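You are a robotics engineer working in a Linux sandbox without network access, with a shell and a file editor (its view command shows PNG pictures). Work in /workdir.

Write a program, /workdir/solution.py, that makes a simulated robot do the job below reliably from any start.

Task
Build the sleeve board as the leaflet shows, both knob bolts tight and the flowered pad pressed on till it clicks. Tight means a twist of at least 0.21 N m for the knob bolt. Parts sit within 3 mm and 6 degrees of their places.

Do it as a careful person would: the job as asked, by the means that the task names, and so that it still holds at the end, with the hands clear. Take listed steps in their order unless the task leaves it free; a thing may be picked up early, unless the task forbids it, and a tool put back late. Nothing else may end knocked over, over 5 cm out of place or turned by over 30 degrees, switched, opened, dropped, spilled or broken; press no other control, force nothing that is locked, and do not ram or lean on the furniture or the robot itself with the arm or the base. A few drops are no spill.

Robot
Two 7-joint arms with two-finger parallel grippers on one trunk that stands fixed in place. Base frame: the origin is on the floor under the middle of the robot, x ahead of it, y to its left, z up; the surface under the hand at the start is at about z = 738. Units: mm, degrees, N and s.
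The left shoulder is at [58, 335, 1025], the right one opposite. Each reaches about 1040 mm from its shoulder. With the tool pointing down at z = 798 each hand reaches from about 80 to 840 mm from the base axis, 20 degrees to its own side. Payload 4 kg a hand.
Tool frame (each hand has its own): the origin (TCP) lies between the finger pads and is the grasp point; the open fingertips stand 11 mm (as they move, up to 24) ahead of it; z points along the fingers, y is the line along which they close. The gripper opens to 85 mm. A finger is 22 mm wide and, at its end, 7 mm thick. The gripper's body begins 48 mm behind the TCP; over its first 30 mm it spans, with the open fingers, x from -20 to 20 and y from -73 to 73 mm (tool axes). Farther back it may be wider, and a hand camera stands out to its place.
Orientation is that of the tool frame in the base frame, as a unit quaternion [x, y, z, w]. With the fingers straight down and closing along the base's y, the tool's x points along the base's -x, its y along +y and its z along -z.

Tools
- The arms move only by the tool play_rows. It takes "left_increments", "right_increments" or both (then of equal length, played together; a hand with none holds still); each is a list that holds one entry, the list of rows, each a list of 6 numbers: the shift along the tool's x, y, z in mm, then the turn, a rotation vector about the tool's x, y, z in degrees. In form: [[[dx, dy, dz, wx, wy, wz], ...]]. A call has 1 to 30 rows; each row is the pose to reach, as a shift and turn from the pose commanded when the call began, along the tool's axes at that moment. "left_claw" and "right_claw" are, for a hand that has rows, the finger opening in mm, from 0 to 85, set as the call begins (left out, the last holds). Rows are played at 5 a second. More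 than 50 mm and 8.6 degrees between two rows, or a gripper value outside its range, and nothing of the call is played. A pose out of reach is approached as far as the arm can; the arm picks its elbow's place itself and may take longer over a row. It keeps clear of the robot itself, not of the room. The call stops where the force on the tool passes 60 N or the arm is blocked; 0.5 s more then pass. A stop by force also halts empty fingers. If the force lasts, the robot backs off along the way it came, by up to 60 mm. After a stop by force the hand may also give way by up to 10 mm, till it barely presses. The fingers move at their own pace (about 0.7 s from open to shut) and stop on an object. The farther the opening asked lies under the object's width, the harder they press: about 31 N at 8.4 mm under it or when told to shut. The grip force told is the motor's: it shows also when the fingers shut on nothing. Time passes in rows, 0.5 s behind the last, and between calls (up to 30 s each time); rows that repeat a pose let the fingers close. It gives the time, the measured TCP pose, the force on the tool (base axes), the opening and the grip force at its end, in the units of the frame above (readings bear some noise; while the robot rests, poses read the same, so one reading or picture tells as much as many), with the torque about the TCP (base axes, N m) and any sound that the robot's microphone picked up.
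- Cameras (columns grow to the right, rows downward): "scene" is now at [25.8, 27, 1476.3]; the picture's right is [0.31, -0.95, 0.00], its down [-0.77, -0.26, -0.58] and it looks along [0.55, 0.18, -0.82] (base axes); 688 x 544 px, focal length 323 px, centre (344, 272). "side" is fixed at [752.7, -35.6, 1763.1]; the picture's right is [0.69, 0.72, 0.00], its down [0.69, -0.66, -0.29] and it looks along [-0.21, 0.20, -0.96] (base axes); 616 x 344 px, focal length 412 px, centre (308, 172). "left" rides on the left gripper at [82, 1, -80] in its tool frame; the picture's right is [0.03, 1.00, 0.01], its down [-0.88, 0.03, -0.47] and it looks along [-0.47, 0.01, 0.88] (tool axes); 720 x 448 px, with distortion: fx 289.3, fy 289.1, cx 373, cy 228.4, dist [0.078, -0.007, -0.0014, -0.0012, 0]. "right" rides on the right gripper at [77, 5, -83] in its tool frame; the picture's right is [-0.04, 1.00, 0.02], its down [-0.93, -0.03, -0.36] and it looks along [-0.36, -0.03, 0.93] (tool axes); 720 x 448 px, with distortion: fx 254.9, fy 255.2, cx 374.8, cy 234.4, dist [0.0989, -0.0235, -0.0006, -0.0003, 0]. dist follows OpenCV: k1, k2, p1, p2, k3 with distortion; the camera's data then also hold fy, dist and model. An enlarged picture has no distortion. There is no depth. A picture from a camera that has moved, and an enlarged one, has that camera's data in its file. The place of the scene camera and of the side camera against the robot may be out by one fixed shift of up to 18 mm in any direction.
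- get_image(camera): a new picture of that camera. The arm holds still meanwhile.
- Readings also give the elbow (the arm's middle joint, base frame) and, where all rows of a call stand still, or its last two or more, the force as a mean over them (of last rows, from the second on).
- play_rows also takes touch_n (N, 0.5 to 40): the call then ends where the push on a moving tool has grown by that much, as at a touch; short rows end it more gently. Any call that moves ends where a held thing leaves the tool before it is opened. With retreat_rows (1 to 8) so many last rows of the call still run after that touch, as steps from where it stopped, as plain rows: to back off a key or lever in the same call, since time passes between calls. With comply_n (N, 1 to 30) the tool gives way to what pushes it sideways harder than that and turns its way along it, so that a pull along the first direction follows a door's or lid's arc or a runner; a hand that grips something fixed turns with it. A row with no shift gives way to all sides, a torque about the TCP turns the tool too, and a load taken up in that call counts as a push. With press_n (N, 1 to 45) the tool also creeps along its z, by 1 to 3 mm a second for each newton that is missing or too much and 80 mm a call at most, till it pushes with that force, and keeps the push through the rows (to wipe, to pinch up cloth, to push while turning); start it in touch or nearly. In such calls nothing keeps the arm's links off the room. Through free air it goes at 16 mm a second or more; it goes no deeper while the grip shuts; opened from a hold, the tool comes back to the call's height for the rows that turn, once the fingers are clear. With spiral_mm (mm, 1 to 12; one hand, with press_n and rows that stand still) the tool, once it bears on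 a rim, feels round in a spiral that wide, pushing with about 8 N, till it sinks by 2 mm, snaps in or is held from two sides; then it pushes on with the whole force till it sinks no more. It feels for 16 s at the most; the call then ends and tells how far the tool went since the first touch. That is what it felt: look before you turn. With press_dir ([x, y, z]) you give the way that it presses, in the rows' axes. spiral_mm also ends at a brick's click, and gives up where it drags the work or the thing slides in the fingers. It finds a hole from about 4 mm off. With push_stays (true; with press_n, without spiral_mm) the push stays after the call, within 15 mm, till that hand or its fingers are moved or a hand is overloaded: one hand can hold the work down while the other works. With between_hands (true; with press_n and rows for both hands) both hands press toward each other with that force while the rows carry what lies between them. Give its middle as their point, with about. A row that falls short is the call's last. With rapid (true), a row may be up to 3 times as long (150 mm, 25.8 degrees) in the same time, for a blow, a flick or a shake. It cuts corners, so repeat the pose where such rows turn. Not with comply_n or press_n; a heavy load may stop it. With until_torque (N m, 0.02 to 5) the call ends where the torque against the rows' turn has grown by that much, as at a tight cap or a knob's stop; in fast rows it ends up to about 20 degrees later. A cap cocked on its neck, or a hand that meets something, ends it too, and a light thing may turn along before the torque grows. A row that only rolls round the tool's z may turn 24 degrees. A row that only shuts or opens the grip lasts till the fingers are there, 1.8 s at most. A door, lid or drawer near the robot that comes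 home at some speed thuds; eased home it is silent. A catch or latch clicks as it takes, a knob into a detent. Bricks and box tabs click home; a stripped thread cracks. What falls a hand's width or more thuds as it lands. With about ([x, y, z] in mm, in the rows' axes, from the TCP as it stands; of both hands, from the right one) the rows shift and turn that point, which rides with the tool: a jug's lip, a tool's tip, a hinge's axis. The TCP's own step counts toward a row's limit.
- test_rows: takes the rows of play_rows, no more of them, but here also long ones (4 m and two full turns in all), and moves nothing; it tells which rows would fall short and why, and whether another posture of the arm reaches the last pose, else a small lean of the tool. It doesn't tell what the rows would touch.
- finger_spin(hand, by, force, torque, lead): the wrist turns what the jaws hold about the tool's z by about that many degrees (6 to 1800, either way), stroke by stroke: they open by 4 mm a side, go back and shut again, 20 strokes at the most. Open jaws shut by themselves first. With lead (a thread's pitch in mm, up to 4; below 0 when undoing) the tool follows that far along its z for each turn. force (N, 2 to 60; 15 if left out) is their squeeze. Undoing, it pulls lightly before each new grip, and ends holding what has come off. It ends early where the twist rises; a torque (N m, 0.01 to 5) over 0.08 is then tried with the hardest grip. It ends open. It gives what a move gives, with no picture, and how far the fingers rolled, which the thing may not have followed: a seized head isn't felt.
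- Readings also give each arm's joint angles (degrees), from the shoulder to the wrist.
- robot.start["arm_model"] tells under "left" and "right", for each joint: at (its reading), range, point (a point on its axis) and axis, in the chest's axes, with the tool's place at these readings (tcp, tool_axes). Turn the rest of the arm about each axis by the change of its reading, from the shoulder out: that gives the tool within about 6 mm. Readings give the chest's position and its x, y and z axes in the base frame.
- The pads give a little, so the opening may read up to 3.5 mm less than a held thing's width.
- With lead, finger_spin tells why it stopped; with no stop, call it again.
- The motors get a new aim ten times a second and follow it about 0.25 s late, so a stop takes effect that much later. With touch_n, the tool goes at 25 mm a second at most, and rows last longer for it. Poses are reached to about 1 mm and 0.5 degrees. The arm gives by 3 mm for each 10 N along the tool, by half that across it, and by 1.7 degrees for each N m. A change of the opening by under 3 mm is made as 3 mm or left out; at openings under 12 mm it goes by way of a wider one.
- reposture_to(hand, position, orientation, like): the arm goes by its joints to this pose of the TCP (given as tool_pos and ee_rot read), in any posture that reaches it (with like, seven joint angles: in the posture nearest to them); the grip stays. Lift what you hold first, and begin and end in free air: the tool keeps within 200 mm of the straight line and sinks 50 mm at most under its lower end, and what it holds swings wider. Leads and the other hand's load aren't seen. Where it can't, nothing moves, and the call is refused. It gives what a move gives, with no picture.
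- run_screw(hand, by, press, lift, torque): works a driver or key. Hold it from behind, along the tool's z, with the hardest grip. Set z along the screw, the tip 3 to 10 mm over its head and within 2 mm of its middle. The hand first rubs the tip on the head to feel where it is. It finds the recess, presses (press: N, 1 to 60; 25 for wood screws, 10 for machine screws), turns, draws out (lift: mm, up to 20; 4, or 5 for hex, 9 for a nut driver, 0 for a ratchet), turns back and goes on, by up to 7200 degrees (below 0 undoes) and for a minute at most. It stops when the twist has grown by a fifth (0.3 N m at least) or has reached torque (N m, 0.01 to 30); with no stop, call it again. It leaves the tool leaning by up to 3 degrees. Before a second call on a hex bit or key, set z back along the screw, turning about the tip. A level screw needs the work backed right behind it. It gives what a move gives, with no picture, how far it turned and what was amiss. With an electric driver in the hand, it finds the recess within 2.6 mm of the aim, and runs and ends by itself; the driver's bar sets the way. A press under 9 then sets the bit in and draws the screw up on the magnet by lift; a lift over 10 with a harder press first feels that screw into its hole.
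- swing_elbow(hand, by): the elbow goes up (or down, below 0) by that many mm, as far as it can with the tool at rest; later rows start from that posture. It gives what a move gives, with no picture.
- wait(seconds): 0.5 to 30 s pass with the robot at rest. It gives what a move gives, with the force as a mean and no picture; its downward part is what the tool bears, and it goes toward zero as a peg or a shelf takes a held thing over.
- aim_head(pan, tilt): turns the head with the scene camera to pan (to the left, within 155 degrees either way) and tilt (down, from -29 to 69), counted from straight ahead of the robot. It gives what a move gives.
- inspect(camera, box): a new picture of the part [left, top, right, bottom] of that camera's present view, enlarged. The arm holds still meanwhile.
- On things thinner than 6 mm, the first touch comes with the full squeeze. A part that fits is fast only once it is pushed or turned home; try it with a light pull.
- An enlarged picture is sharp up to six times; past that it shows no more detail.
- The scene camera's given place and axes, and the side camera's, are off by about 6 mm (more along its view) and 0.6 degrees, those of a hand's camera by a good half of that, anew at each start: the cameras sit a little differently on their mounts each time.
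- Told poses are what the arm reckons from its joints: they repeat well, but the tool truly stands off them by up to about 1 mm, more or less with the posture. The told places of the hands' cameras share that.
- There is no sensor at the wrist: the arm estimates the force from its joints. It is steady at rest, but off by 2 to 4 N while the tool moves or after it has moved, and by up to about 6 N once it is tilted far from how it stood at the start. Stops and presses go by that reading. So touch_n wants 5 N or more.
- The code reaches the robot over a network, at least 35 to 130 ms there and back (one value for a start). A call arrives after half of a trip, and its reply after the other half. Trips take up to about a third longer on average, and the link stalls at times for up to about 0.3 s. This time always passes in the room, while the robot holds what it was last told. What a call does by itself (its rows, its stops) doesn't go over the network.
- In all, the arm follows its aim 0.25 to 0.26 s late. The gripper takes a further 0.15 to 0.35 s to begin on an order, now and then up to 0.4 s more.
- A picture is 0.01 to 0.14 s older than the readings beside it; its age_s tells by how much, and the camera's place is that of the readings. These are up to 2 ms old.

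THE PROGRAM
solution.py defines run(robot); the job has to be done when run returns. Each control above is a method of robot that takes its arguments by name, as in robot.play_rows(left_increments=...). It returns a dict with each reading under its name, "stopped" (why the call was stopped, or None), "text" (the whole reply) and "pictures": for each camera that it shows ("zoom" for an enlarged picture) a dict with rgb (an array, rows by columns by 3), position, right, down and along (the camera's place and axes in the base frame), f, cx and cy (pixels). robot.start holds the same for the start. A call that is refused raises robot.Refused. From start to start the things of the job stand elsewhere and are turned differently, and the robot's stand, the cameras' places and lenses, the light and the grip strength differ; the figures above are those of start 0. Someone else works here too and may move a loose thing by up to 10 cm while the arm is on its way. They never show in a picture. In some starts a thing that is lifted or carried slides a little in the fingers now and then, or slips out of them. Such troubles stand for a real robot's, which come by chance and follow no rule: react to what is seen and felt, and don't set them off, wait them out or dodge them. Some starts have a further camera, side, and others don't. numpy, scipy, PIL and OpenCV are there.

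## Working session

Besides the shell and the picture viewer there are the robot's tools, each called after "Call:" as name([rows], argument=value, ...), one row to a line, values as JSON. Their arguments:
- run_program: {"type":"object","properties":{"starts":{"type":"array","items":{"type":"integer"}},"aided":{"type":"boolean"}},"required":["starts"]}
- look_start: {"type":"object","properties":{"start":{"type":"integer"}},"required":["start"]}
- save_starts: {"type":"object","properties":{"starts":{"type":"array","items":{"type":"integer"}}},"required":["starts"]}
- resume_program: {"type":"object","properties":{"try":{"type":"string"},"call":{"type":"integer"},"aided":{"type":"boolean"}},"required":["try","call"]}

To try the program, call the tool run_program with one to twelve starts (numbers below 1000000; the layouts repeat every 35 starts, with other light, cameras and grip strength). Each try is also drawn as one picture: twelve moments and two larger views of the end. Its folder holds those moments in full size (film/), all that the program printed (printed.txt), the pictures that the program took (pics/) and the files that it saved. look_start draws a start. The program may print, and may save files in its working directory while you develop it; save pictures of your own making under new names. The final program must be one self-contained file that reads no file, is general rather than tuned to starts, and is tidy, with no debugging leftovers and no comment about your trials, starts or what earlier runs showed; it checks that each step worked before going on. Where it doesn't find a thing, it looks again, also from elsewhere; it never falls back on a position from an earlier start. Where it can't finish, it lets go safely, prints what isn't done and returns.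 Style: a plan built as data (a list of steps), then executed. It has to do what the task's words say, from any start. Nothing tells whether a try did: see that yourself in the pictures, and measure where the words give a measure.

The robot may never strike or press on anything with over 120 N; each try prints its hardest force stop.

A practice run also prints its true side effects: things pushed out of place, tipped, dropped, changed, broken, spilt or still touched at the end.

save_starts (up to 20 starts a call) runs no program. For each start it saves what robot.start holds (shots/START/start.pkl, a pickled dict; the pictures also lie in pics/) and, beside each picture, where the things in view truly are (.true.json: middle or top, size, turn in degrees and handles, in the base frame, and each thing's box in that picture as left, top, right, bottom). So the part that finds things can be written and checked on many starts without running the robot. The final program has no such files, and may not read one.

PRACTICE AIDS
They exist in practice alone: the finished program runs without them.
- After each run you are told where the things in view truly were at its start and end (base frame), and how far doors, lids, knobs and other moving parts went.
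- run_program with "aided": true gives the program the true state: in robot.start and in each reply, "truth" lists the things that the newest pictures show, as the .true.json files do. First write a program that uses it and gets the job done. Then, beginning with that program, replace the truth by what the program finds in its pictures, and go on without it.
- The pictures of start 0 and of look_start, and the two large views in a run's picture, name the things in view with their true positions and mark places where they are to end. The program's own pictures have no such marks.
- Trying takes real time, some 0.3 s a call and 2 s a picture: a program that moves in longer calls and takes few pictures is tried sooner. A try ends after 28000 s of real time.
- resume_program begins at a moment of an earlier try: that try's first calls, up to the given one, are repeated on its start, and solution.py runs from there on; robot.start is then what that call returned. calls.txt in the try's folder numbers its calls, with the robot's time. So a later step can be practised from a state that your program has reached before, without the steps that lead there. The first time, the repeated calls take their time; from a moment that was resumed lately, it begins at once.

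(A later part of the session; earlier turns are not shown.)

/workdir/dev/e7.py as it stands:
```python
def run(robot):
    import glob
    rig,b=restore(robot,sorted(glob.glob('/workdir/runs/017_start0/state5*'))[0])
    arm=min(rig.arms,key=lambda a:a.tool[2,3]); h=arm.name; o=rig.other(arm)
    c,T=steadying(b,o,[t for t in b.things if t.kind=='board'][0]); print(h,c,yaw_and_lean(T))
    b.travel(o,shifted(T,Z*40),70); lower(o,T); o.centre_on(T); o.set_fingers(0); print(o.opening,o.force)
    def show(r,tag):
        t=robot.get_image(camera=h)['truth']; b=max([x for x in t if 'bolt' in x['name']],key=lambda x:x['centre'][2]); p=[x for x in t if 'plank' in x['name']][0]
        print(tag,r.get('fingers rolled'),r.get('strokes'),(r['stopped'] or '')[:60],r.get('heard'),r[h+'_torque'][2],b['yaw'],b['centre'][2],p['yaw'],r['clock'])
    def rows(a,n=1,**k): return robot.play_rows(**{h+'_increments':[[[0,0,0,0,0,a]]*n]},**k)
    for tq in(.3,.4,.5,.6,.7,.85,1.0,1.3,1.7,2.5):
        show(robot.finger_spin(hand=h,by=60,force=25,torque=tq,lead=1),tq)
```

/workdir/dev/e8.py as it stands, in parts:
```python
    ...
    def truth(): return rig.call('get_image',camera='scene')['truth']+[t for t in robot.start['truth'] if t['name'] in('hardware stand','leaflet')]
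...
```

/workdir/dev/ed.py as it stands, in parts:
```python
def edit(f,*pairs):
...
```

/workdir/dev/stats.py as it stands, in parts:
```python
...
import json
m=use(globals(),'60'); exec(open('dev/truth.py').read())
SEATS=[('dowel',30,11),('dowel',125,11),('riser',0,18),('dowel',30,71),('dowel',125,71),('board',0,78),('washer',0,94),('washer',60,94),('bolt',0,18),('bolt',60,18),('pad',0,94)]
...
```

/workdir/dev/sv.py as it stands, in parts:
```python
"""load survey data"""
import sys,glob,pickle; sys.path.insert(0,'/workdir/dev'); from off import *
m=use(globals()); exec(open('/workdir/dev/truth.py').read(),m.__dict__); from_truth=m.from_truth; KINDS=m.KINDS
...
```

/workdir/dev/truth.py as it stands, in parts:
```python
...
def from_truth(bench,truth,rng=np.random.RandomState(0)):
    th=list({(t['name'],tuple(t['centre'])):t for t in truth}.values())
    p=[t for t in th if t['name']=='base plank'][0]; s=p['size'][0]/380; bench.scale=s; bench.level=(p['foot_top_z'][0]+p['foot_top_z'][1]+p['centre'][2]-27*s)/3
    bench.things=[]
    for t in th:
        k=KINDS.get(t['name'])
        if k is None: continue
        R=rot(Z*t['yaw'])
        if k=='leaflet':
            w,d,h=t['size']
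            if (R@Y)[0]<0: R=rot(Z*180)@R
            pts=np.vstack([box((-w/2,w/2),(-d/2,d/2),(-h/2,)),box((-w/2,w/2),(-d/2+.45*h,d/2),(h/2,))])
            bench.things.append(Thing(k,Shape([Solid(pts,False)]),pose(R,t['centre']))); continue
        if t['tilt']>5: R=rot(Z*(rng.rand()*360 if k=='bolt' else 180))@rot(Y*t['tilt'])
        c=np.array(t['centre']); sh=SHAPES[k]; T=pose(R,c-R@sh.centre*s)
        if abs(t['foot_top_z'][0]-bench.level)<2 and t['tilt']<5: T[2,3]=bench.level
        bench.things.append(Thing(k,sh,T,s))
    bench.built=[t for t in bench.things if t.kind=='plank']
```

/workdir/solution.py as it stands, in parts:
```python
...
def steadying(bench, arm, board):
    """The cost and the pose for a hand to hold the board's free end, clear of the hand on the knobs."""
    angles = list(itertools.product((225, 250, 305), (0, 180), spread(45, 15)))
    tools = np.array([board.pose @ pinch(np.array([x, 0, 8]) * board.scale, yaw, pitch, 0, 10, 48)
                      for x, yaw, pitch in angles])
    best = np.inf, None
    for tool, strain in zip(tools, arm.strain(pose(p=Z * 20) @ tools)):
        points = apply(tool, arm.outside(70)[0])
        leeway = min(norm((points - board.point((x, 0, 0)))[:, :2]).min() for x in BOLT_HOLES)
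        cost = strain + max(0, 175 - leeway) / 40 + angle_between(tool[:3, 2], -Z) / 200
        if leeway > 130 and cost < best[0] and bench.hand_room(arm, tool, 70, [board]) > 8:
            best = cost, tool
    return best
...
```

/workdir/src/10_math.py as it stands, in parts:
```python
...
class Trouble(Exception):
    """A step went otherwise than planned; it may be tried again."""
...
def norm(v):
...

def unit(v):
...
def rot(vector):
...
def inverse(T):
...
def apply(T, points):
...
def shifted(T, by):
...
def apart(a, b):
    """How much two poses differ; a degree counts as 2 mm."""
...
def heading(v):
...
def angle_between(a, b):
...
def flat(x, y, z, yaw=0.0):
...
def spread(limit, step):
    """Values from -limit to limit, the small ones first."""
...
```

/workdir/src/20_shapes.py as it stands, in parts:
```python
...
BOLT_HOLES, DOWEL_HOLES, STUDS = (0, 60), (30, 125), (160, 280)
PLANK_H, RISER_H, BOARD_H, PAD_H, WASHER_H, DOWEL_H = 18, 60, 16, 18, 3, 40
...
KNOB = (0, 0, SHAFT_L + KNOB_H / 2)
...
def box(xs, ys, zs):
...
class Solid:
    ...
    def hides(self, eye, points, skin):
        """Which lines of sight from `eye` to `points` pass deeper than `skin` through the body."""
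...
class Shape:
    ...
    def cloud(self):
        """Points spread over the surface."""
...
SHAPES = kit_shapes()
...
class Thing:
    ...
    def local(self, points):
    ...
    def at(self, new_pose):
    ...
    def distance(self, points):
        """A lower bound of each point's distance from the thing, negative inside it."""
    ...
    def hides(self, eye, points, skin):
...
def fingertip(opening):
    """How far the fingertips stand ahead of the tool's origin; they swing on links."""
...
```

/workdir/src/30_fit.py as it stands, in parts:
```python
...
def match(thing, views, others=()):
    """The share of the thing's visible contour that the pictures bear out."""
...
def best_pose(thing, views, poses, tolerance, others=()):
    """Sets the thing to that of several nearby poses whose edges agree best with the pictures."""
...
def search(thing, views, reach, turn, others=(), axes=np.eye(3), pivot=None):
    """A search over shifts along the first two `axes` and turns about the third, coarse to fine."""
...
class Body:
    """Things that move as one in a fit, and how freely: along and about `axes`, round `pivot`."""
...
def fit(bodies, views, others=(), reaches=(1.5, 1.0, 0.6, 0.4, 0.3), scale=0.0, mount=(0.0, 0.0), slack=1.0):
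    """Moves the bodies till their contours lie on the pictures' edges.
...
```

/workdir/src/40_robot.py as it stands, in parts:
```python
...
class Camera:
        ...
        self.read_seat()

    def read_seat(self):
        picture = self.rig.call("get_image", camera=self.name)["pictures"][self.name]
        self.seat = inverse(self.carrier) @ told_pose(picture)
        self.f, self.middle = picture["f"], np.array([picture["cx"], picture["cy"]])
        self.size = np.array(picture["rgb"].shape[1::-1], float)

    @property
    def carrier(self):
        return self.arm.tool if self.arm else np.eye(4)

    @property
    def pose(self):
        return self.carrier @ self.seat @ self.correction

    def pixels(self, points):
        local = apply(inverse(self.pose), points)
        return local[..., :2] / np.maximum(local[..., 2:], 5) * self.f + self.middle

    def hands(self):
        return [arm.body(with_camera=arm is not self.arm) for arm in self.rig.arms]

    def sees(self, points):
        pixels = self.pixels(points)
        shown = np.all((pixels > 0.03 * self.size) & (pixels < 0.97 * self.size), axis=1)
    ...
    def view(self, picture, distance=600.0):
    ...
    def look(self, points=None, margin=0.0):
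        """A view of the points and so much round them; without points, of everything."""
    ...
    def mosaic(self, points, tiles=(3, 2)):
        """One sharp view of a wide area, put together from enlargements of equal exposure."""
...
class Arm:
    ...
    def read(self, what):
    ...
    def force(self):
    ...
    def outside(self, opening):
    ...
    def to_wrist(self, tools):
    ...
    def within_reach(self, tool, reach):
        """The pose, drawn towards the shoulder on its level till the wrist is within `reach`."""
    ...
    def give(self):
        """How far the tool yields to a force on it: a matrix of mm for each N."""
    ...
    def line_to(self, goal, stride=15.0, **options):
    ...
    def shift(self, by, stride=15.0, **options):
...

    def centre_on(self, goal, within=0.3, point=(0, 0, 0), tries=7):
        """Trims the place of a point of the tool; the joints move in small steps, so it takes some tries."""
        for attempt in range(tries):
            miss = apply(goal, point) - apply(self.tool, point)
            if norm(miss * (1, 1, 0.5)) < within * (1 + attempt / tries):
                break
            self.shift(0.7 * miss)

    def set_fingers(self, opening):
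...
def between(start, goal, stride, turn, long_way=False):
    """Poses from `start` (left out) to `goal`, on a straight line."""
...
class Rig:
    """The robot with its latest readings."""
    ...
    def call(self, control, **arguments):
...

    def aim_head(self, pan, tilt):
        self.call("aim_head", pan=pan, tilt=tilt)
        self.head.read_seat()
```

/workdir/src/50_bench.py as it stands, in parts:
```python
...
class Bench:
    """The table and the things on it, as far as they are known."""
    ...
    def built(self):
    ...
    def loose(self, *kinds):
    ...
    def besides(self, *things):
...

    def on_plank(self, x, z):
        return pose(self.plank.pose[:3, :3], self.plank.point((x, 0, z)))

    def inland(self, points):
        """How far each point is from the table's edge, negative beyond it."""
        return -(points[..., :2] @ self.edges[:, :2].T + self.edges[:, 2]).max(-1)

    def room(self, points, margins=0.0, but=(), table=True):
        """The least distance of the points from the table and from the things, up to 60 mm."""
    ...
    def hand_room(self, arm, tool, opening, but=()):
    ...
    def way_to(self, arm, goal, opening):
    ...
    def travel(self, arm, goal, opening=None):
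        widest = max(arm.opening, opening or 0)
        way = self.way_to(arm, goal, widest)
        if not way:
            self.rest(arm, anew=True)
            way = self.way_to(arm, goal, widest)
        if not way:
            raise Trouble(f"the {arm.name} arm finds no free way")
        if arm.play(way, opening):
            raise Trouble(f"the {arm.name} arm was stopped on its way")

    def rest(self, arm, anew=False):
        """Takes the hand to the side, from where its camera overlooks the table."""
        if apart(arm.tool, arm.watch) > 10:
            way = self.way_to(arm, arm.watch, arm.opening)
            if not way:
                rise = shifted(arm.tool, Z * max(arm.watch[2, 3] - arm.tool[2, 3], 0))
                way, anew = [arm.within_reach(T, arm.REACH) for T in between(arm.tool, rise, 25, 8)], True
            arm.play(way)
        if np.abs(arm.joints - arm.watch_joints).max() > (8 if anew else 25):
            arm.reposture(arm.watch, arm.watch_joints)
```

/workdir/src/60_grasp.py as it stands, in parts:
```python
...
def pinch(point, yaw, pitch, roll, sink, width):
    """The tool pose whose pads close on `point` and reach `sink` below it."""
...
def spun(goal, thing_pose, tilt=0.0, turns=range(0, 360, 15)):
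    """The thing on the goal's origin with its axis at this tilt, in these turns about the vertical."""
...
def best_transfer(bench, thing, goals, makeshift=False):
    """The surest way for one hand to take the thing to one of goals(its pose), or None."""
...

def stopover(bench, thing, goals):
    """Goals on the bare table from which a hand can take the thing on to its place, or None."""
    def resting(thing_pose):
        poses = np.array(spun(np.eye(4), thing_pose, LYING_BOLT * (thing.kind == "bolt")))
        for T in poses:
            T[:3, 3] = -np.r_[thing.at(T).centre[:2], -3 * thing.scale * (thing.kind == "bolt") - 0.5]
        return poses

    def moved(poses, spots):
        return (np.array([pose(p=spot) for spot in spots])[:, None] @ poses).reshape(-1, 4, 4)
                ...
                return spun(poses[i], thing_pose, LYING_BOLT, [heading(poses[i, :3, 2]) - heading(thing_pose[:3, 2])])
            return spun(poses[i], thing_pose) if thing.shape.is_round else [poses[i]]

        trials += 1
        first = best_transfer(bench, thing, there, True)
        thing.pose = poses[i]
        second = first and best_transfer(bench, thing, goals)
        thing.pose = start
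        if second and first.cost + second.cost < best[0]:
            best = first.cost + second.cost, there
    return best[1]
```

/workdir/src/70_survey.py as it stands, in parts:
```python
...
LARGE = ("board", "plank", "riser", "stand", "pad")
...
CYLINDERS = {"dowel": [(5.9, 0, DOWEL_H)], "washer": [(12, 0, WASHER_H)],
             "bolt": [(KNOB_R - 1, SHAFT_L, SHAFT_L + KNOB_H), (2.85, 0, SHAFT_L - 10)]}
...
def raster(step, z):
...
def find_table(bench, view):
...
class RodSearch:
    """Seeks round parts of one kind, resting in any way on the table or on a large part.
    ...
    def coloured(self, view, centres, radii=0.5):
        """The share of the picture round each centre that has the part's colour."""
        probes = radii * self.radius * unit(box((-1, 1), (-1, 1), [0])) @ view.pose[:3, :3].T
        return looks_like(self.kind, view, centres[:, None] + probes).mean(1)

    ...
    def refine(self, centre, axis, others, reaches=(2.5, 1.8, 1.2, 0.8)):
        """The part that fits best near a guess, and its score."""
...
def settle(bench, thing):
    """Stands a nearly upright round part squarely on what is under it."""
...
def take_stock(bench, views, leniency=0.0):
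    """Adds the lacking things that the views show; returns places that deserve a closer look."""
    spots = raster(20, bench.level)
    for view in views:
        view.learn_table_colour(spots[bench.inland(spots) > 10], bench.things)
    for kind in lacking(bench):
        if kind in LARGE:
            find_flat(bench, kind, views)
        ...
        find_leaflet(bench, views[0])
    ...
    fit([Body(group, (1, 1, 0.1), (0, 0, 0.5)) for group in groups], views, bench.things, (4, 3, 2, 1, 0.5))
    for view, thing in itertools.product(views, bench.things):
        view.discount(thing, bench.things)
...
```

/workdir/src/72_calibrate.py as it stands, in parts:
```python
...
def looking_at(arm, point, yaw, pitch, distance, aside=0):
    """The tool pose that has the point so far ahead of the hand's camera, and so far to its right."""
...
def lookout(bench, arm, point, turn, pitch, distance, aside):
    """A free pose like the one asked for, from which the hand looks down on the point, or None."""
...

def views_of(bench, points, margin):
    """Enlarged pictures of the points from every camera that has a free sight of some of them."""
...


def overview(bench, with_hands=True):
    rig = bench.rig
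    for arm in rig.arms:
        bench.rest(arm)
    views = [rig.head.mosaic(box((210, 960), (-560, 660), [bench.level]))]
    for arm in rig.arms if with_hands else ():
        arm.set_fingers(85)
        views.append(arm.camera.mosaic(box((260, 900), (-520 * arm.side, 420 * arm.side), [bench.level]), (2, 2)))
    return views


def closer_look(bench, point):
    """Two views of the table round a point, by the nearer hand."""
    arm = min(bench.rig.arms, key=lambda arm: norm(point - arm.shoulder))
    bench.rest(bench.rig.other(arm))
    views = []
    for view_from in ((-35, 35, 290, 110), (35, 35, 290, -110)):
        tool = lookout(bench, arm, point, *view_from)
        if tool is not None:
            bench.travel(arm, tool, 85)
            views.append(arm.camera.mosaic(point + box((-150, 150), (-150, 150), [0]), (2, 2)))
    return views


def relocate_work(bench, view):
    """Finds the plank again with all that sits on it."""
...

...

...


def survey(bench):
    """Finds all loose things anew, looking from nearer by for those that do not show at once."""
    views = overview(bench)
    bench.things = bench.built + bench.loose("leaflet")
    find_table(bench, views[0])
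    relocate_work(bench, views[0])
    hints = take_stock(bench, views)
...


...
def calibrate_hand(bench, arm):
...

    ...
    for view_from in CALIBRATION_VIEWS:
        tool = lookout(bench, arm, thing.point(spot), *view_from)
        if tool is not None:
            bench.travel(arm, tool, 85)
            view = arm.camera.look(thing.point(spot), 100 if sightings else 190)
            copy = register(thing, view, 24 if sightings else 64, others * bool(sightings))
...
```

View /tmp/o.png

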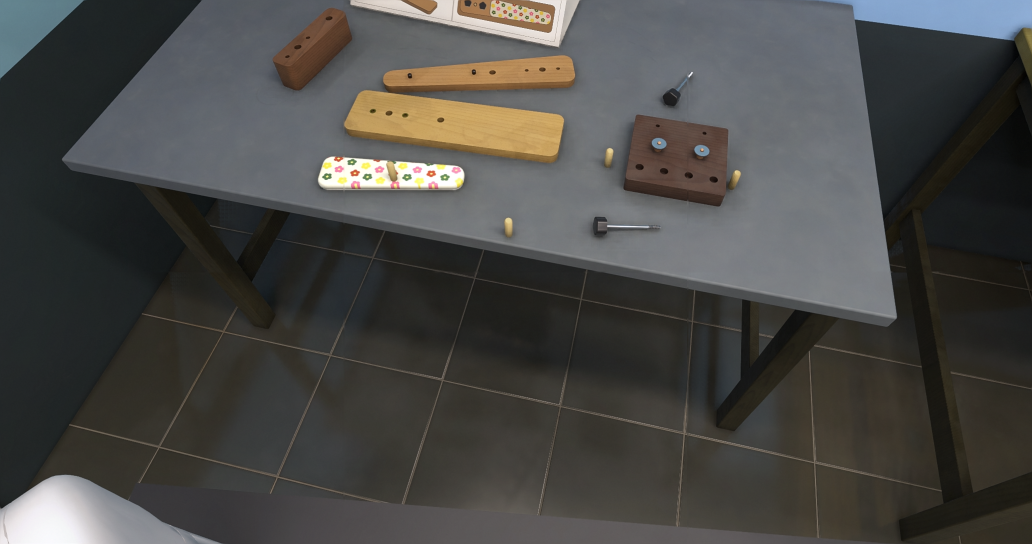

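```bash
cd /workdir && python3 --version && cat > /tmp/e.py <<'E'
import sys; sys.path.insert(0,'/workdir/dev'); from ed import edit
edit('src/72_calibrate.py',
('''def views_of(bench''','''def go_looking(bench, arm, point, view_from):
    """Takes the hand to a lookout; False if there is none, or no way to it."""
    tool = lookout(bench, arm, point, *view_from)
    way = tool is not None and bench.way_to(arm, tool, 85)
    return bool(way) and not arm.play(way, 85)


def watch_from_aside(bench, arm, point):
    """Brings the hand's camera near the point, to look across the sight of the other one, if it can."""
    busy = bench.rig.other(arm)
    body, sight = busy.body(), unit(point - busy.camera.pose[:3, 3])
    tools = np.array([looking_at(arm, point, *view_from)
                      for view_from in itertools.product(range(0, 360, 15), (-40, -25, -10), (260, 330, 400))])
    eyes = (tools @ arm.camera.seat)[:, :3, 3]
    wrists = arm.to_wrist(tools) + arm.shoulder - busy.to_wrist(busy.tool) - busy.shoulder
    costs = arm.strain(tools) + 2 * (unit(point - eyes) @ sight) ** 2 + norm(point - eyes) / 400
    costs[wrists[:, 1] * arm.side < 220] = np.inf
    for i in costs.argsort()[:np.isfinite(costs).sum()]:
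        hidden = any(thing.hides(eyes[i], point[None], 1)[0] for thing in (body, *bench.loose("leaflet")))
        hand = apply(tools[i], arm.outside(85)[0][::5])
        if not hidden and body.distance(hand).min() > 80 and bench.hand_room(arm, tools[i], 85) > 50:
            way = bench.way_to(arm, tools[i], 85)
            if way:
                arm.play(way, 85)
                return


def views_of(bench'''),
(('def overview','def relocate_work'),'''def overview(bench, with_hands=True):
    """Sharp views of the whole table, with the arms out of the way."""
    rig = bench.rig
    for arm in rig.arms:
        bench.rest(arm)
    find_table(bench, rig.head.look())
    spots = raster(30, bench.level)
    table = spots[bench.inland(spots) > 0]
    views = [rig.head.mosaic(table)]
    find_table(bench, views[0])
    for arm in rig.arms if with_hands else ():
        arm.set_fingers(85)
        views.append(arm.camera.mosaic(box((260, 900), (-520 * arm.side, 420 * arm.side), [bench.level]), (2, 2)))
    return views


def closer_look(bench, point):
    """Two views of the table round a point, by the nearer hand."""
    arm = bench.rig.nearest(point)
    bench.rest(bench.rig.other(arm))
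    return [arm.camera.mosaic(point + box((-150, 150), (-150, 150), [0]), (2, 2))
            for view_from in ((-35, 35, 290, 110), (35, 35, 290, -110)) if go_looking(bench, arm, point, view_from)]


'''),
('''    bench.things = bench.built + bench.loose("leaflet")
    find_table(bench, views[0])
''','''    raised = [thing for thing in bench.loose(*LARGE) if thing.pose[2, 3] > bench.level + 5]
    bench.things = bench.built + bench.loose("leaflet")
    bench.things += [thing for thing in raised if match(thing, views[:1], bench.things) > 0.6]
'''),
('''        tool = lookout(bench, arm, thing.point(spot), *view_from)
        if tool is not None:
            bench.travel(arm, tool, 85)
''','''        if go_looking(bench, arm, thing.point(spot), view_from):
'''))
edit('src/70_survey.py',
('itertools.product(views, bench.things):','itertools.product(views, bench.besides(*bench.loose("leaflet"))):'),
('''        probes = radii''','''        if view.table_colour is None:
            return np.ones(len(centres))
        probes = radii'''))
edit('src/40_robot.py',
('''    def aim_head''','''    def nearest(self, point):
        return min(self.arms, key=lambda arm: norm(point - arm.shoulder))

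    def aim_head'''),
('''    def centre_on''','''    def rise(self, height, stride=10.0):
        way = between(self.tool, shifted(self.tool, Z * height), stride, 8)
        self.play([self.within_reach(T, self.REACH) for T in way])

    def centre_on'''))
edit('src/50_bench.py',
(('    def on_plank','    def inland'),'''    @property
    def deck(self):
        """The uppermost of the parts that carry others."""
        return [part for part in self.built if part.kind in ("plank", "riser", "board")][-1]

    def on_work(self, x, z):
        """A pose on the middle line of the work, at a nominal height over the table."""
        return flat(*self.deck.point(X * x)[:2], self.level + z * self.scale, heading(self.deck.pose[:3, 0]))

'''),
('''            if not way:
                rise = shifted(arm.tool, Z * max(arm.watch[2, 3] - arm.tool[2, 3], 0))
                way, anew = [arm.within_reach(T, arm.REACH) for T in between(arm.tool, rise, 25, 8)], True
            arm.play(way)
        if np.abs(arm.joints - arm.watch_joints).max() > (8 if anew else 25):''','''            if way:
                arm.play(way)
            else:
                arm.rise(max(arm.watch[2, 3] - arm.tool[2, 3], 0), 25)
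        if apart(arm.tool, arm.watch) > 30 or np.abs(arm.joints - arm.watch_joints).max() > (8 if anew else 25):'''))
edit('src/60_grasp.py',
('''def stopover(bench, thing, goals):
    """Goals on the bare table from which a hand can take the thing on to its place, or None."""''','''def stopover(bench, thing, goals, limit=np.inf):
    """Goals on the bare table from which the thing gets to its place at a cost under `limit`, or None."""'''),
('if second and first.cost','if second and second.cost < limit and first.cost'))
E
python3 /tmp/e.py
cat > src/78_measure.py <<'E'


# ---------------------------------------------------------------- measuring from near by

def some_points(thing):
    return thing.point(thing.shape.cloud[::len(thing.shape.cloud) // 40 + 1])


def borne_out(bench, thing, views):
    return match(thing, views, bench.things) > (0.33 if thing.kind == "bolt" else 0.5)


def turn_knob_to_match(bench, bolt, views):
    poses = [bolt.pose @ pose(rot(Z * angle)) for angle in spread(30, 12)]
    bolt.pose = max(poses, key=lambda T: match(bolt.at(T), views, bench.besides(bolt)))


def seek_rod(bench, thing, views, reaches):
    """Moves a round part to where it fits best near by, in any attitude."""
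    rods, axis = RodSearch(bench, thing.kind, views), thing.pose[:3, 2]
    thing.pose = rods.refine(thing.pose[:3, 3] + axis * rods.middle, axis, bench.besides(thing), reaches)[0].pose
    if thing.kind == "bolt":
        turn_knob_to_match(bench, thing, views)


def examine(bench, thing):
    """Measures a loose thing anew; it must be near where it was last seen."""
    views = views_of(bench, some_points(thing), 30)
    if thing.shape.is_round:
        seek_rod(bench, thing, views, (5, 4, 3) * thing.lies + (2.5, 1.8, 1.2, 0.8))
        settle(bench, thing)
    else:
        search(thing, views, 6, 6, bench.things)
    spin = {"bolt": 20, "dowel": 0, "washer": 0}.get(thing.kind, 3)
    if thing.tilt > 1:
        body = Body([thing], (3, 3, 3), (4, 4, spin), thing.pose[:3, :3])
    else:
        body = Body([thing], (4, 4, 0.3), (0.1, 0.1, spin))
    fit([body], views, bench.things, (2.5, 1.5, 1, 0.6, 0.4))
    if not borne_out(bench, thing, views):
        raise Trouble(f"the {thing.kind} is not where it was seen")


def follow_work(bench, views):
    """Measures where the work stands now; it must be near where it was."""
    fit([Body(bench.built, (3, 3, 0), (0, 0, 1))], views, bench.things, (3, 2, 1.2, 0.7))
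    if not any(borne_out(bench, part, views) for part in (bench.deck, bench.plank)):
        raise Trouble("the work is not where it was seen")


def fit_with_work(bench, body, views):
    """Fits a body together with the parts of the work, each of which has a little play."""
    parts = [Body([part], (0.4, 0.4, 0), (0, 0, 0.15 * (not part.shape.is_round)))
             for part in bench.built if part not in body.things]
    fit([body, *parts], views, bench.things, (2, 1.2, 0.8, 0.5, 0.3))


def measure_grip(bench, arm, point):
    """Sees how the held thing sits in the fingers, and where the work stands below it."""
    held, axes = arm.held, arm.tool[:3, :3]
    points = some_points(held)
    views = views_of(bench, np.vstack([points[norm((points - point)[:, :2]) < 130], point]), 35)
    follow_work(bench, views)
    pads = apply(arm.tool, Z * (fingertip(arm.opening) - 6))
    believed, results = held.pose, []
    for reach in (0, 4, 10):
        held.pose = believed
        if reach:
            search(held, views, reach, 2 * reach, bench.things, axes.T[[2, 0, 1]], pads)
        if held.kind == "bolt":
            seek_rod(bench, held, views, (2.5, 1.8, 1.2, 0.8)[3 * (not reach):])
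        fit_with_work(bench, Body([held], (2, 0.5, 2), (1, 3, 1), axes, pads), views)
        results.append((match(held, views, bench.things), held.pose))
        if results[-1][0] > 0.8:
            break
    held.pose = max(results, key=lambda result: result[0])[1]
    if not borne_out(bench, held, views):
        raise Trouble(f"the {held.kind} does not sit in the fingers as it should")
    arm.grip = inverse(arm.tool) @ held.pose


def measure_seated(bench, seat):
    """Measures a part on the work; True if it is in its seat, though perhaps not yet home."""
    part = bench.seated.pop(seat)
    try:
        heights = [bench.on_work(seat.x, z) for z in np.arange(seat.home, min(seat.mouth, seat.release + 7), 0.7)]
        poses = [spun(T, part.pose)[0] if part.shape.is_round else T for T in heights]
        part.pose = poses[len(poses) // 2]
        views = views_of(bench, some_points(part), 35)
        follow_work(bench, views)
        best_pose(part, views, poses, 1.0, bench.things)
        search(part, views, 4, 0, bench.things)
        if part.kind == "bolt":
            turn_knob_to_match(bench, part, views)
        play = 0.1 if part.kind == "washer" else 1.0
        fit_with_work(bench, Body([part], (1.5, 1.5, 2 * play), (play, play, 10 if part.kind == "bolt" else 1)), views)
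        miss = norm((part.pose - bench.on_work(seat.x, 0))[:2, 3])
        return borne_out(bench, part, views) and miss < (5 if part.kind == "bolt" else 2) and part.tilt < 10
    finally:
        bench.seated[seat] = part


def confirm_seated(bench, seat):
    """Has a part that is not in its seat count as loose again."""
    point = bench.on_work(seat.x, seat.mouth)[:3, 3]
    for arm in bench.rig.arms:
        if apart(arm.tool, arm.watch) < 10:
            watch_from_aside(bench, arm, point)
    if not (measure_seated(bench, seat) or measure_seated(bench, seat)):
        del bench.seated[seat]
        raise Trouble(f"the {seat.kind} is not in its place")
E
cat > src/80_handling.py <<'E'


# ---------------------------------------------------------------- taking, setting down, pushing

TOUCH = 6.0   # N


def lower(arm, goal):
    """Goes to the goal slowly; True if something was touched before it."""
    return bool(arm.line_to(goal, 4.5, touch_n=TOUCH))


def pick(bench, thing, goals, makeshift=False):
    """Takes the thing up with a grasp that suits one of the goals."""
    hover = None
    for _ in range(4):
        transfer = best_transfer(bench, thing, goals, makeshift)
        if not transfer:
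            raise Trouble(f"no hand can take the {thing.kind} as it lies")
        arm, grasp = transfer.arm, transfer.grasp
        rise = max(bench.level + 95 - grasp.tool[2, 3], 40)
        if hover is not None and apart(arm.tool, shifted(grasp.tool, Z * rise)) < 70:
            break
        hover = arm.within_reach(shifted(grasp.tool, Z * rise), arm.REACH)
        bench.rest(bench.rig.other(arm))
        bench.travel(arm, hover, max(transfer.opening, 60))
        examine(bench, thing)
    else:
        raise Trouble(f"the {thing.kind} does not keep still")
    arm.line_to(shifted(grasp.tool, Z * 30), opening=transfer.opening, touch_n=2 * TOUCH)
    if lower(arm, shifted(grasp.tool, Z * 2)):
        raise Trouble(f"the fingers met something on their way to the {thing.kind}")
    arm.centre_on(grasp.tool, 0.5)
    arm.set_fingers(0)
    if not -4.5 < arm.opening - grasp.width < 3:
        raise Trouble(f"the fingers missed the {thing.kind}")
    arm.held, arm.taken_at, arm.grip = thing, arm.tool, inverse(arm.tool) @ grasp.tool @ grasp.grip
    arm.grip[1] = grasp.grip[1]
    arm.grip[:3, :3] = Rotation.from_matrix(arm.grip[:3, :3]).as_matrix()
    arm.play([arm.within_reach(shifted(arm.tool, Z * z), arm.REACH) for z in (2, 5, 10, 18, 28, 40)])
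    return transfer


def let_go(arm):
    arm.held = None
    if arm.read("gripper_force") > 5:
        arm.set_fingers(arm.opening + 14)
    arm.rise(40)


def set_down(bench, arm, tool):
    bench.travel(arm, arm.within_reach(shifted(tool, Z * 35), arm.REACH))
    lower(arm, tool)
    let_go(arm)


def push(arm, depth, force):
    """Pushes straight down till the tool has sunk by `depth` or bears `force`, then eases off.

    The arm bends sideways under the load; each step is aimed so as to make up for that.
    Returns how far the tool got.
    """
    start, rest, free = arm.tool[:3, 3], arm.force, 0
    for _ in range(70):
        sunk, load = start[2] - arm.tool[2, 3], arm.force - rest
        if sunk > depth - 0.5 or load[2] > force:
            break
        free = (free + 1) * (load[2] < 2.5)
        drift = (start - arm.tool[:3, 3]) * (1, 1, 0)
        ahead = -Z * min(1.5 if free < 7 else 4, depth - sunk) if free else -arm.give() @ Z * 4.5
        held_back = norm(load[:2]) > 4 and drift @ load < 0
        if arm.play([shifted(arm.tool, ahead + (0 if held_back else 0.7) * drift)] * 2):
            break
    sunk = max(sunk, start[2] - arm.tool[2, 3])
    arm.shift(arm.give() @ Z * max(arm.force[2] - rest[2] - 2, 0))
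    return sunk


def fingertips_on(bench, arm, thing, local, opening=0, sink=0.01, pitches=(0, 15, -15, 30, -30)):
    """The cost and the tool pose with which a hand best brings its fingertips to a point of a thing."""
    angles = list(itertools.product(heading(arm.tool[:3, 0]) + np.arange(0, 360, 15), pitches))
    tools = np.array([pinch(thing.point(local), yaw, pitch, 0, sink, opening) for yaw, pitch in angles])
    costs = arm.strain(pose(p=Z * 10) @ tools) + [abs(pitch) / 20 + apart(tool, arm.tool) / 2000
                                                  for (_, pitch), tool in zip(angles, tools)]
    for i in costs.argsort()[:np.isfinite(costs).sum()]:
        if bench.hand_room(arm, tools[i], opening, [thing]) > 2:
            return costs[i], tools[i]
    return np.inf, None


def press(bench, part, local, depth, force):
    """Presses on a point of a part with the shut fingers; returns the height at which they ended."""
    cost, tool, arm = min(((*fingertips_on(bench, arm, part, local), arm) for arm in bench.rig.arms),
                          key=lambda choice: choice[0])
    if np.isinf(cost):
        raise Trouble(f"no hand reaches the {part.kind} to press it")
    bench.rest(bench.rig.other(arm))
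    bench.travel(arm, arm.within_reach(shifted(tool, Z * 25), arm.REACH))
    arm.set_fingers(0)
    if lower(arm, shifted(tool, Z * 3)):
        arm.shift(Z * 5)
    arm.centre_on(shifted(tool, Z * (arm.tool[2, 3] - tool[2, 3])), 0.7)
    above = arm.tool[2, 3] - tool[2, 3]
    sunk = push(arm, above + depth, force) - above
    arm.rise(25 + max(sunk, 0))
    return part.point(local)[2] - sunk
E
cat > src/90_job.py <<'E'


# ---------------------------------------------------------------- fitting the parts

@dataclass(frozen=True)
class Seat:
    """A part's place along the work, and the heights of its origin on its way in."""
    kind: str
    x: float
    mouth: float        # it first meets the work
    caught: float       # it has found its way in
    release: float      # it is let go
    home: float


LOWER_DOWELS = [Seat("dowel", x, 18, 15.8, 11, 4) for x in DOWEL_HOLES]
RISER = Seat("riser", 0, 44, 35, 19, 18)
UPPER_DOWELS = [Seat("dowel", x, 78, 75.5, 71, 51.5) for x in DOWEL_HOLES]
BOARD = Seat("board", 0, 92, 87, 79, 78)
WASHERS = [Seat("washer", x, 96, 100, 95.5, 94) for x in BOLT_HOLES]
BOLTS = [Seat("bolt", x, 97, 55, 17, 7) for x in BOLT_HOLES]
PAD = Seat("pad", 0, 102, 100, 97, 94)
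SEATS = [*LOWER_DOWELS, RISER, *UPPER_DOWELS, BOARD, *WASHERS, *BOLTS, PAD]

SETTING_FORCE = {"dowel": 18, "riser": 16, "board": 16, "washer": 5, "bolt": 9, "pad": 12}     # N
PRESSING = {"dowel": ((0, 0, DOWEL_H), 45), "riser": ((77.5, 0, RISER_H), 30), "board": ((90, 0, BOARD_H), 45)}
AIMS = ((0, 0), (0, 0), (0, 0.8), (0, -0.8), (0.8, 0), (-0.8, 0))    # off the seat, try by try
TIGHT = 0.4     # N m


def goals_for(bench, seat):
    goal = bench.on_work(seat.x, seat.release)
    return lambda thing_pose: spun(goal, thing_pose) if SHAPES[seat.kind].is_round else [goal]


def lay_aside(bench, thing, limit=np.inf):
    """Moves the thing to a place on the table from which it is easily fitted, if there is one."""
    seat = next(seat for seat in SEATS if seat.kind == thing.kind and seat not in bench.seated)
    goals = stopover(bench, thing, goals_for(bench, seat), limit)
    if goals:
        transfer = pick(bench, thing, goals, makeshift=True)
        set_down(bench, transfer.arm, transfer.goal @ inverse(transfer.arm.grip))


def in_the_way(bench, thing, seat):
    """The small parts that rest on the thing or stand where it is to go."""
    lifted = [(thing.at(shifted(thing.pose, Z * z)), -0.5) for z in range(6, 50, 10)]
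    lowered = [(thing.at(bench.on_work(seat.x, seat.home + z)), 5) for z in range(0, 50, 10)]
    return [other for other in bench.loose(*CYLINDERS) if other is not thing and any(
        ghost.distance(other.point(other.shape.cloud)).min() < margin for ghost, margin in lifted + lowered)]


def fetch(bench, seat):
    """Takes up the handiest part for a seat, after clearing its way."""
    goals = goals_for(bench, seat)

    def effort(thing):
        transfer = best_transfer(bench, thing, goals)
        return transfer.cost if transfer else 20

    def rank(thing):
        on_work = bench.plank.distance(some_points(thing)).min() < 5
        return min(effort(thing), 6) + 4 * len(in_the_way(bench, thing, seat)) - 3 * on_work

    if not bench.loose(seat.kind):
        raise Trouble(f"no {seat.kind} is to be seen")
    thing = min(bench.loose(seat.kind), key=rank)
    for other in in_the_way(bench, thing, seat):
        lay_aside(bench, other)
    cost = effort(thing)
    if cost > 2.6:
        lay_aside(bench, thing, cost - 1)
    return pick(bench, thing, goals)


def try_entering(bench, arm, seat, aim):
    """Lines the held part up over its seat and pushes it down; True if it has found its way in."""
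    def tool_at(z, over=None):
        target = bench.on_work(seat.x, z) @ pose(p=(*aim, 0))
        if over:
            target[:2, 3] += (over.pose - bench.on_work(seat.x, 0))[:2, 3]
        return (spun(target, part.pose)[0] if part.shape.is_round else target) @ inverse(arm.grip)

    part = arm.held
    middle = np.mean({"riser": DOWEL_HOLES, "board": DOWEL_HOLES, "pad": STUDS}.get(seat.kind, 0))
    washer = bench.seated[WASHERS[BOLTS.index(seat)]] if seat in BOLTS else None
    for height in (8, 2.5):
        measure_grip(bench, arm, bench.on_work(seat.x + middle, seat.mouth)[:3, 3])
        lower(arm, tool_at(seat.mouth + height, washer))
    point = apply(arm.grip, X * middle)
    arm.centre_on(tool_at(seat.mouth + 2.5, washer), point=point)
    if washer:
        push(arm, 4.3, SETTING_FORCE[seat.kind])
        arm.shift((tool_at(0) - tool_at(0, washer))[:3, 3])
    start = part.pose[2, 3] - bench.level
    sunk = push(arm, start - seat.release * bench.scale, SETTING_FORCE[seat.kind])
    if start - sunk < seat.caught * bench.scale:
        return True
    arm.rise(bench.on_work(0, seat.mouth + 10)[2, 3] - part.pose[2, 3], 4)
    return False


def bring(bench, seat):
    """Fetches a part and sets it into its seat, where it is not there yet, and sees that it stays."""
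    if seat not in bench.seated:
        transfer = fetch(bench, seat)
        arm, part = transfer.arm, transfer.arm.held
        above = shifted(transfer.goal, Z * (seat.mouth - seat.release + 22)) @ inverse(arm.grip)
        bench.travel(arm, arm.within_reach(above, arm.REACH))
        watch_from_aside(bench, bench.rig.other(arm), part.centre * (1, 1, 0) + Z * (part.pose[2, 3] - 15))
        bench.rig.sounds.clear()
        try:
            if not any(try_entering(bench, arm, seat, aim) for aim in AIMS):
                raise Trouble(f"the {seat.kind} does not go in")
        except Trouble:
            if arm.held:     # one that slipped out just here may well have dropped into its seat
                raise
        let_go(arm)
        bench.seated[seat] = part
    confirm_seated(bench, seat)


def press_down(bench, seat, local, force):
    """Presses a seated part towards home; returns how far above that it stayed, by touch."""
    part = bench.seated[seat]
    home = bench.on_work(seat.x, seat.home + local[2])[2, 3]
    return press(bench, part, local, part.point(local)[2] - home + 6, force) - home


def mark_home(bench, seat):
    part = bench.seated[seat]
    T = bench.on_work(seat.x, 0) if part.shape.is_round else part.pose
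    part.pose = flat(*T[:2, 3], bench.level + seat.home * bench.scale, heading(T[:3, 0]))


def press_in(bench, seat):
    bring(bench, seat)
    if not -4 < press_down(bench, seat, *PRESSING[seat.kind]) < 1.2:
        raise Trouble(f"the {seat.kind} has not gone home")
    mark_home(bench, seat)


def snap_on(bench, seat):
    """Presses the pad on over each stud; it has to click and to lie flat."""
    def clicked():
        return any(word in sound for sound in bench.rig.sounds for word in ("snap", "click"))

    bring(bench, seat)
    gaps = [press_down(bench, seat, (x, 0, PAD_H), 30 if clicked() else 48) for x in (np.mean(STUDS), *STUDS)]
    if not clicked() or max(gaps[1:]) > 1.5:
        raise Trouble("the pad has not clicked on")
    mark_home(bench, seat)


# ---------------------------------------------------------------- tightening the bolts

def steadying(bench, arm, board):
    """The cost and the pose for a hand to hold the board's free end, clear of the hand on the knobs."""
    angles = list(itertools.product((225, 250, 305), (0, 180), spread(45, 15)))
    tools = np.array([board.pose @ pinch(np.array([x, 0, 8]) * board.scale, yaw, pitch, 0, 10, 48)
                      for x, yaw, pitch in angles])
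    best = np.inf, None
    for tool, strain in zip(tools, arm.strain(pose(p=Z * 20) @ tools)):
        points = apply(tool, arm.outside(70)[0])
        leeway = min(norm((points - board.point((x, 0, 0)))[:, :2]).min() for x in BOLT_HOLES)
        cost = strain + max(0, 175 - leeway) / 40 + angle_between(tool[:3, 2], -Z) / 200
        if leeway > 130 and cost < best[0] and bench.hand_room(arm, tool, 70, [board]) > 8:
            best = cost, tool
    return best


def hold_work(bench):
    """Grips the board with one hand, so that the work cannot turn along; returns the other hand."""
    def cost(arm):
        knobs = max(fingertips_on(bench, bench.rig.other(arm), bench.seated[seat], KNOB, 29, 5, [0])[0] for seat in BOLTS)
        return knobs + steadying(bench, arm, board)[0] - 3 * arm.side * board.pose[1, 0]

    board = bench.seated[BOARD]
    helper = min(bench.rig.arms, key=cost)
    if np.isinf(cost(helper)):
        raise Trouble("the hands do not reach the knobs and the board")
    bench.rest(bench.rig.other(helper))
    grip = inverse(board.pose) @ steadying(bench, helper, board)[1]
    bench.travel(helper, helper.within_reach(shifted(board.pose @ grip, Z * 40), helper.REACH), 70)
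    follow_work(bench, views_of(bench, some_points(board), 20))
    if lower(helper, board.pose @ grip):
        raise Trouble("the fingers met something on their way to the board")
    helper.centre_on(board.pose @ grip, 0.5)
    helper.set_fingers(0)
    if helper.opening < 30:
        raise Trouble("the fingers missed the board")
    return bench.rig.other(helper)


def screw_down(bench, arm, seat):
    """Turns a knob till the twist has reached TIGHT and the knob is seen to bear on its washer."""
    def on_knob():
        tool = fingertips_on(bench, arm, bolt, KNOB, 29, 5, [0])[1]
        if tool is None:
            raise Trouble("the hand does not reach the knob")
        return tool

    def spin(by, torque):
        return bench.rig.call("finger_spin", hand=arm.name, by=by, force=25, torque=torque, lead=1.0)["stopped"] or ""

    bolt, tight = bench.seated[seat], False
    for _ in range(9):
        bench.travel(arm, arm.within_reach(shifted(on_knob(), Z * 30), arm.REACH), 50)
        measure_seated(bench, seat)
        if tight and bolt.pose[2, 3] < bench.on_work(0, seat.home + 1.5)[2, 3]:
            return
        tool = on_knob()
        if lower(arm, tool):
            raise Trouble("the fingers met something on their way to the knob")
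        arm.centre_on(tool)
        tight = "torque asked" in spin(1800, TIGHT)
        if tight:
            spin(60, 1.25 * TIGHT)
        arm.rise(30)
    raise Trouble("the bolt does not get tight")


def tighten(bench, *seats):
    arm = hold_work(bench)
    for seat in seats:
        screw_down(bench, arm, seat)
    let_go(bench.rig.other(arm))


# ---------------------------------------------------------------- the plan

def clear_hands(bench):
    """Puts back what is held, lets go of the work and takes both hands to the sides."""
    for arm in bench.rig.arms:
        if not arm.held and apart(arm.tool, arm.watch) > 10:
            let_go(arm)
    for arm in sorted(bench.rig.arms, key=lambda arm: bool(arm.held)):
        if arm.held:
            set_down(bench, arm, arm.taken_at)
        bench.rest(arm)


def recover(bench):
    """After a mishap: frees the hands and sees anew where everything is."""
    clear_hands(bench)
    if bench.plank:
        survey(bench)
    for seat, part in list(bench.seated.items()):
        uncovered = bench.room(part.point([Z * (part.shape.high[2] + 1)]), but=[part]) > 0
        if seat.kind in ("dowel", "washer") and uncovered:
            confirm_seated(bench, seat)


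@dataclass(eq=False)
class Step:
    text: str
    action: callable
    seats: tuple = ()


PLAN = [
    Step("measure the table and the cameras", get_bearings),
    Step("find the parts", survey),
    Step("press the first dowel into the plank", press_in, (LOWER_DOWELS[0],)),
    Step("press the second dowel into the plank", press_in, (LOWER_DOWELS[1],)),
    Step("set the riser on the dowels", press_in, (RISER,)),
    Step("press the first dowel into the riser", press_in, (UPPER_DOWELS[0],)),
    Step("press the second dowel into the riser", press_in, (UPPER_DOWELS[1],)),
    Step("set the board on the dowels", press_in, (BOARD,)),
    Step("lay the first washer on its hole", bring, (WASHERS[0],)),
    Step("lay the second washer on its hole", bring, (WASHERS[1],)),
    Step("put the first knob bolt in", bring, (BOLTS[0],)),
    Step("put the second knob bolt in", bring, (BOLTS[1],)),
    Step("tighten both knob bolts", tighten, tuple(BOLTS)),
    Step("press the pad on till it clicks", snap_on, (PAD,)),
    Step("take the hands clear", clear_hands),
]
TRIES = 7       # for each step
MISHAPS = (Trouble, ArithmeticError, LookupError, RuntimeError, ValueError, cv2.error)


def execute(bench, plan):
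    """Carries the steps out in their order; returns those that are not done."""
    done, failures, upset = set(), dict.fromkeys(plan, 0), False
    while True:
        done = {step for step in done if all(seat in bench.seated for seat in step.seats)}
        pending = [step for step in plan if step not in done]
        if not pending or failures[pending[0]] >= TRIES:
            return pending
        step = pending[0]
        try:
            if upset:
                recover(bench)
            upset = False
            step.action(bench, *step.seats)
            done.add(step)
        except MISHAPS as mishap:
            print(f"{step.text}: {mishap}")
            failures[step] += 1
            upset = True


def run(robot):
    bench = Bench(Rig(robot))
    pending = execute(bench, PLAN)
    if pending:
        bench.plank, bench.seated = None, {}
        pending = pending[:-1] + execute(bench, PLAN[-1:])
    print("Not done: " + "; ".join(step.text for step in pending) if pending else "The sleeve board is built.")
E
python3 - <<'E'
import sys; sys.path.insert(0,'/workdir/dev'); from ed import edit
edit('dev/truth.py',("bench.built=[t for t in bench.things if t.kind=='plank']","bench.plank=[t for t in bench.things if t.kind=='plank'][0]"))
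E
cat dev/stats.py dev/restore.py; python3 dev/lg.py 017_start0 0 9999 push | cut -c1-330 | head -14
```

```text
Python 3.13.15
import sys; sys.path.insert(0,'dev')
from off import *
import json
m=use(globals(),'60'); exec(open('dev/truth.py').read())
SEATS=[('dowel',30,11),('dowel',125,11),('riser',0,18),('dowel',30,71),('dowel',125,71),('board',0,78),('washer',0,94),('washer',60,94),('bolt',0,18),('bolt',60,18),('pad',0,94)]
for n in (map(int,sys.argv[1:]) if sys.argv[1:] else range(35)):
    rig=Rig(Fake(n)); b=Bench(rig)
    from_truth(b,[t for f in glob.glob(f'shots/{n}/pics/*.true.json') for t in json.load(open(f))['things']])
    o=[]; t0=time.time()
    for k,x,z in SEATS:
        seat=pose(b.plank.pose[:3,:3],b.plank.point((x,0,z)))
        cs=[(best_transfer(b,t,(lambda P:spun(seat,P)) if t.shape.is_round else (lambda P:[seat])),t) for t in b.loose(k)]
        if not cs: o.append(k[:2]+':?'); continue
        tr,t=min(cs,key=lambda c:c[0].cost if c[0] else 99)
        o.append(k[:3]+':'+('%s%.1f/%d'%(tr.arm.name[0],tr.cost,norm(yaw_and_lean(tr.grasp.tool)[1])+.5) if tr else 'NONE'))
        t.pose=shifted(seat,-Z*19*(z==71)); b.built.append(t)
    sp=[min(norm(a.to_wrist(pose(downward(0),b.plank.point((x,0,135))))) for a in rig.arms) for x in(0,60)]
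    print(n,' '.join(o),'spin %d'%max(sp),'%.0fs'%(time.time()-t0),flush=True)

def restore(robot,path):
    rig=Rig(robot); b=Bench(rig)
    th,b.level,b.scale,cs=pickle.load(open(path,'rb'))[:4]
    for c,T in zip((rig.head,rig.left.camera,rig.right.camera),cs): c.correction=T
    for k,T,s,built in th:
        if k not in SHAPES: continue
        t=Thing(k,SHAPES[k],T,s); b.things.append(t)
        if built: b.built.append(t)
    b.built.sort(key=lambda t:t.kind!='plank')
    return rig,b
[94] push [ 8.5 16. ] [ 0.6 1.2 -0.1] 1.1:0 3.3:1 3.7:4 3.7:6 3.7:10 3.8:14 6.4:12 6.4:14 6.4:18 6.4:5
[122] push [32.9 42. ] [0.6 1.9 1.4] 1.2:2 3.3:2 3.3:4 3.4:7 3.3:11 3.3:13 3.4:16 4.0:19 5.2:20 6.5:20 6.6:24 6.7:26 8.1:29 10.4:27 12.3:27 13.0:29 13.0:34 13.1:36 13.3:40 13.3:44 13.0:14
[153] push [ 8.5 16. ] [0.9 0.6 0.8] 1.6:-0 2.8:-1 4.3:1 4.4:5 4.4:6 5.0:8 7.0:10 7.0:14 7.1:17 7.1:7
[182] push [33.1 42. ] [0.2 1. 0. ] 0.9:1 2.2:0 3.3:2 3.4:5 3.4:8 3.5:11 3.6:14 4.2:16 6.1:16 6.5:18 6.7:22 7.5:23 9.5:24 11.7:25 13.0:24 13.1:29 13.1:31 13.3:34 13.3:37 13.3:41 13.4:44 13.0:13
[227] push [26.5 16. ] [-0.2 1.6 -3.8] 0.9:-4 3.0:-4 4.7:-3 6.0:-4 6.9:-2 8.3:-2 10.2:-4 11.9:-3 13.0:-2 14.8:-1 16.7:-0 18.5:-2 20.4:-0 22.0:-1 23.9:0 26.1:-2 26.6:-1 26.6:-1
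[245] push [32.08 30. ] [-0.2 2.2 -0.2] 0.8:0 2.1:0 2.2:4 2.2:8 2.2:11 2.2:15 2.2:18 2.2:20 2.2:26 2.2:28 2.3:31 2.2:9
[277] push [ 8.5 16. ] [-0.3 1.4 2. ] 1.1:2 3.1:2 3.6:2 5.6:1 8.1:2 8.7:2 8.6:2
[304] push [32.8 42. ] [-0.7 1.6 1.6] 1.5:2 2.7:2 3.1:5 3.2:6 3.2:10 3.3:14 3.3:18 3.4:22 3.4:24 3.4:27 3.5:31 3.5:35 3.5:39 3.6:43 3.6:47 3.3:12
[336] push [ 8.5 16. ] [-0.9 1.9 0.7] 2.2:1 3.5:2 4.3:1 7.0:2 7.5:2 9.6:1 9.4:1
[362] push [32.8 42. ] [-1.4 1.1 2.1] 1.6:-0 3.0:0 3.1:2 3.2:5 3.2:9 3.3:13 3.3:15 3.3:19 3.3:23 3.4:26 3.4:28 3.5:32 3.5:35 3.5:38 3.6:41 3.6:44 3.6:47 3.3:17
[400] push [13.43 16. ] [-0.1 0.3 -2.1] 2.0:-1 2.7:-1 4.5:-1 6.3:-3 7.3:-2 8.9:-3 10.5:-1 12.5:-2 13.9:-1 13.5:-1
[425] push [32.93 50. ] [0.2 0.9 0.2] 1.2:0 3.7:1 3.8:3 3.8:6 3.8:10 3.8:13 3.8:17 3.8:20 3.8:23 3.9:27 3.9:30 3.9:33 3.9:37 3.9:40 3.9:44 3.9:47 3.9:50 3.9:53 3.8:16
[450] push [2.5 4. ] [0.7 1. 0.2] 1.2:1 1.1:2 1.2:7 1.1:3
[476] push [2.5 4. ] [1.2 1. 0.4] 1.2:2 2.4:2 3.2:2 3.2:2
```

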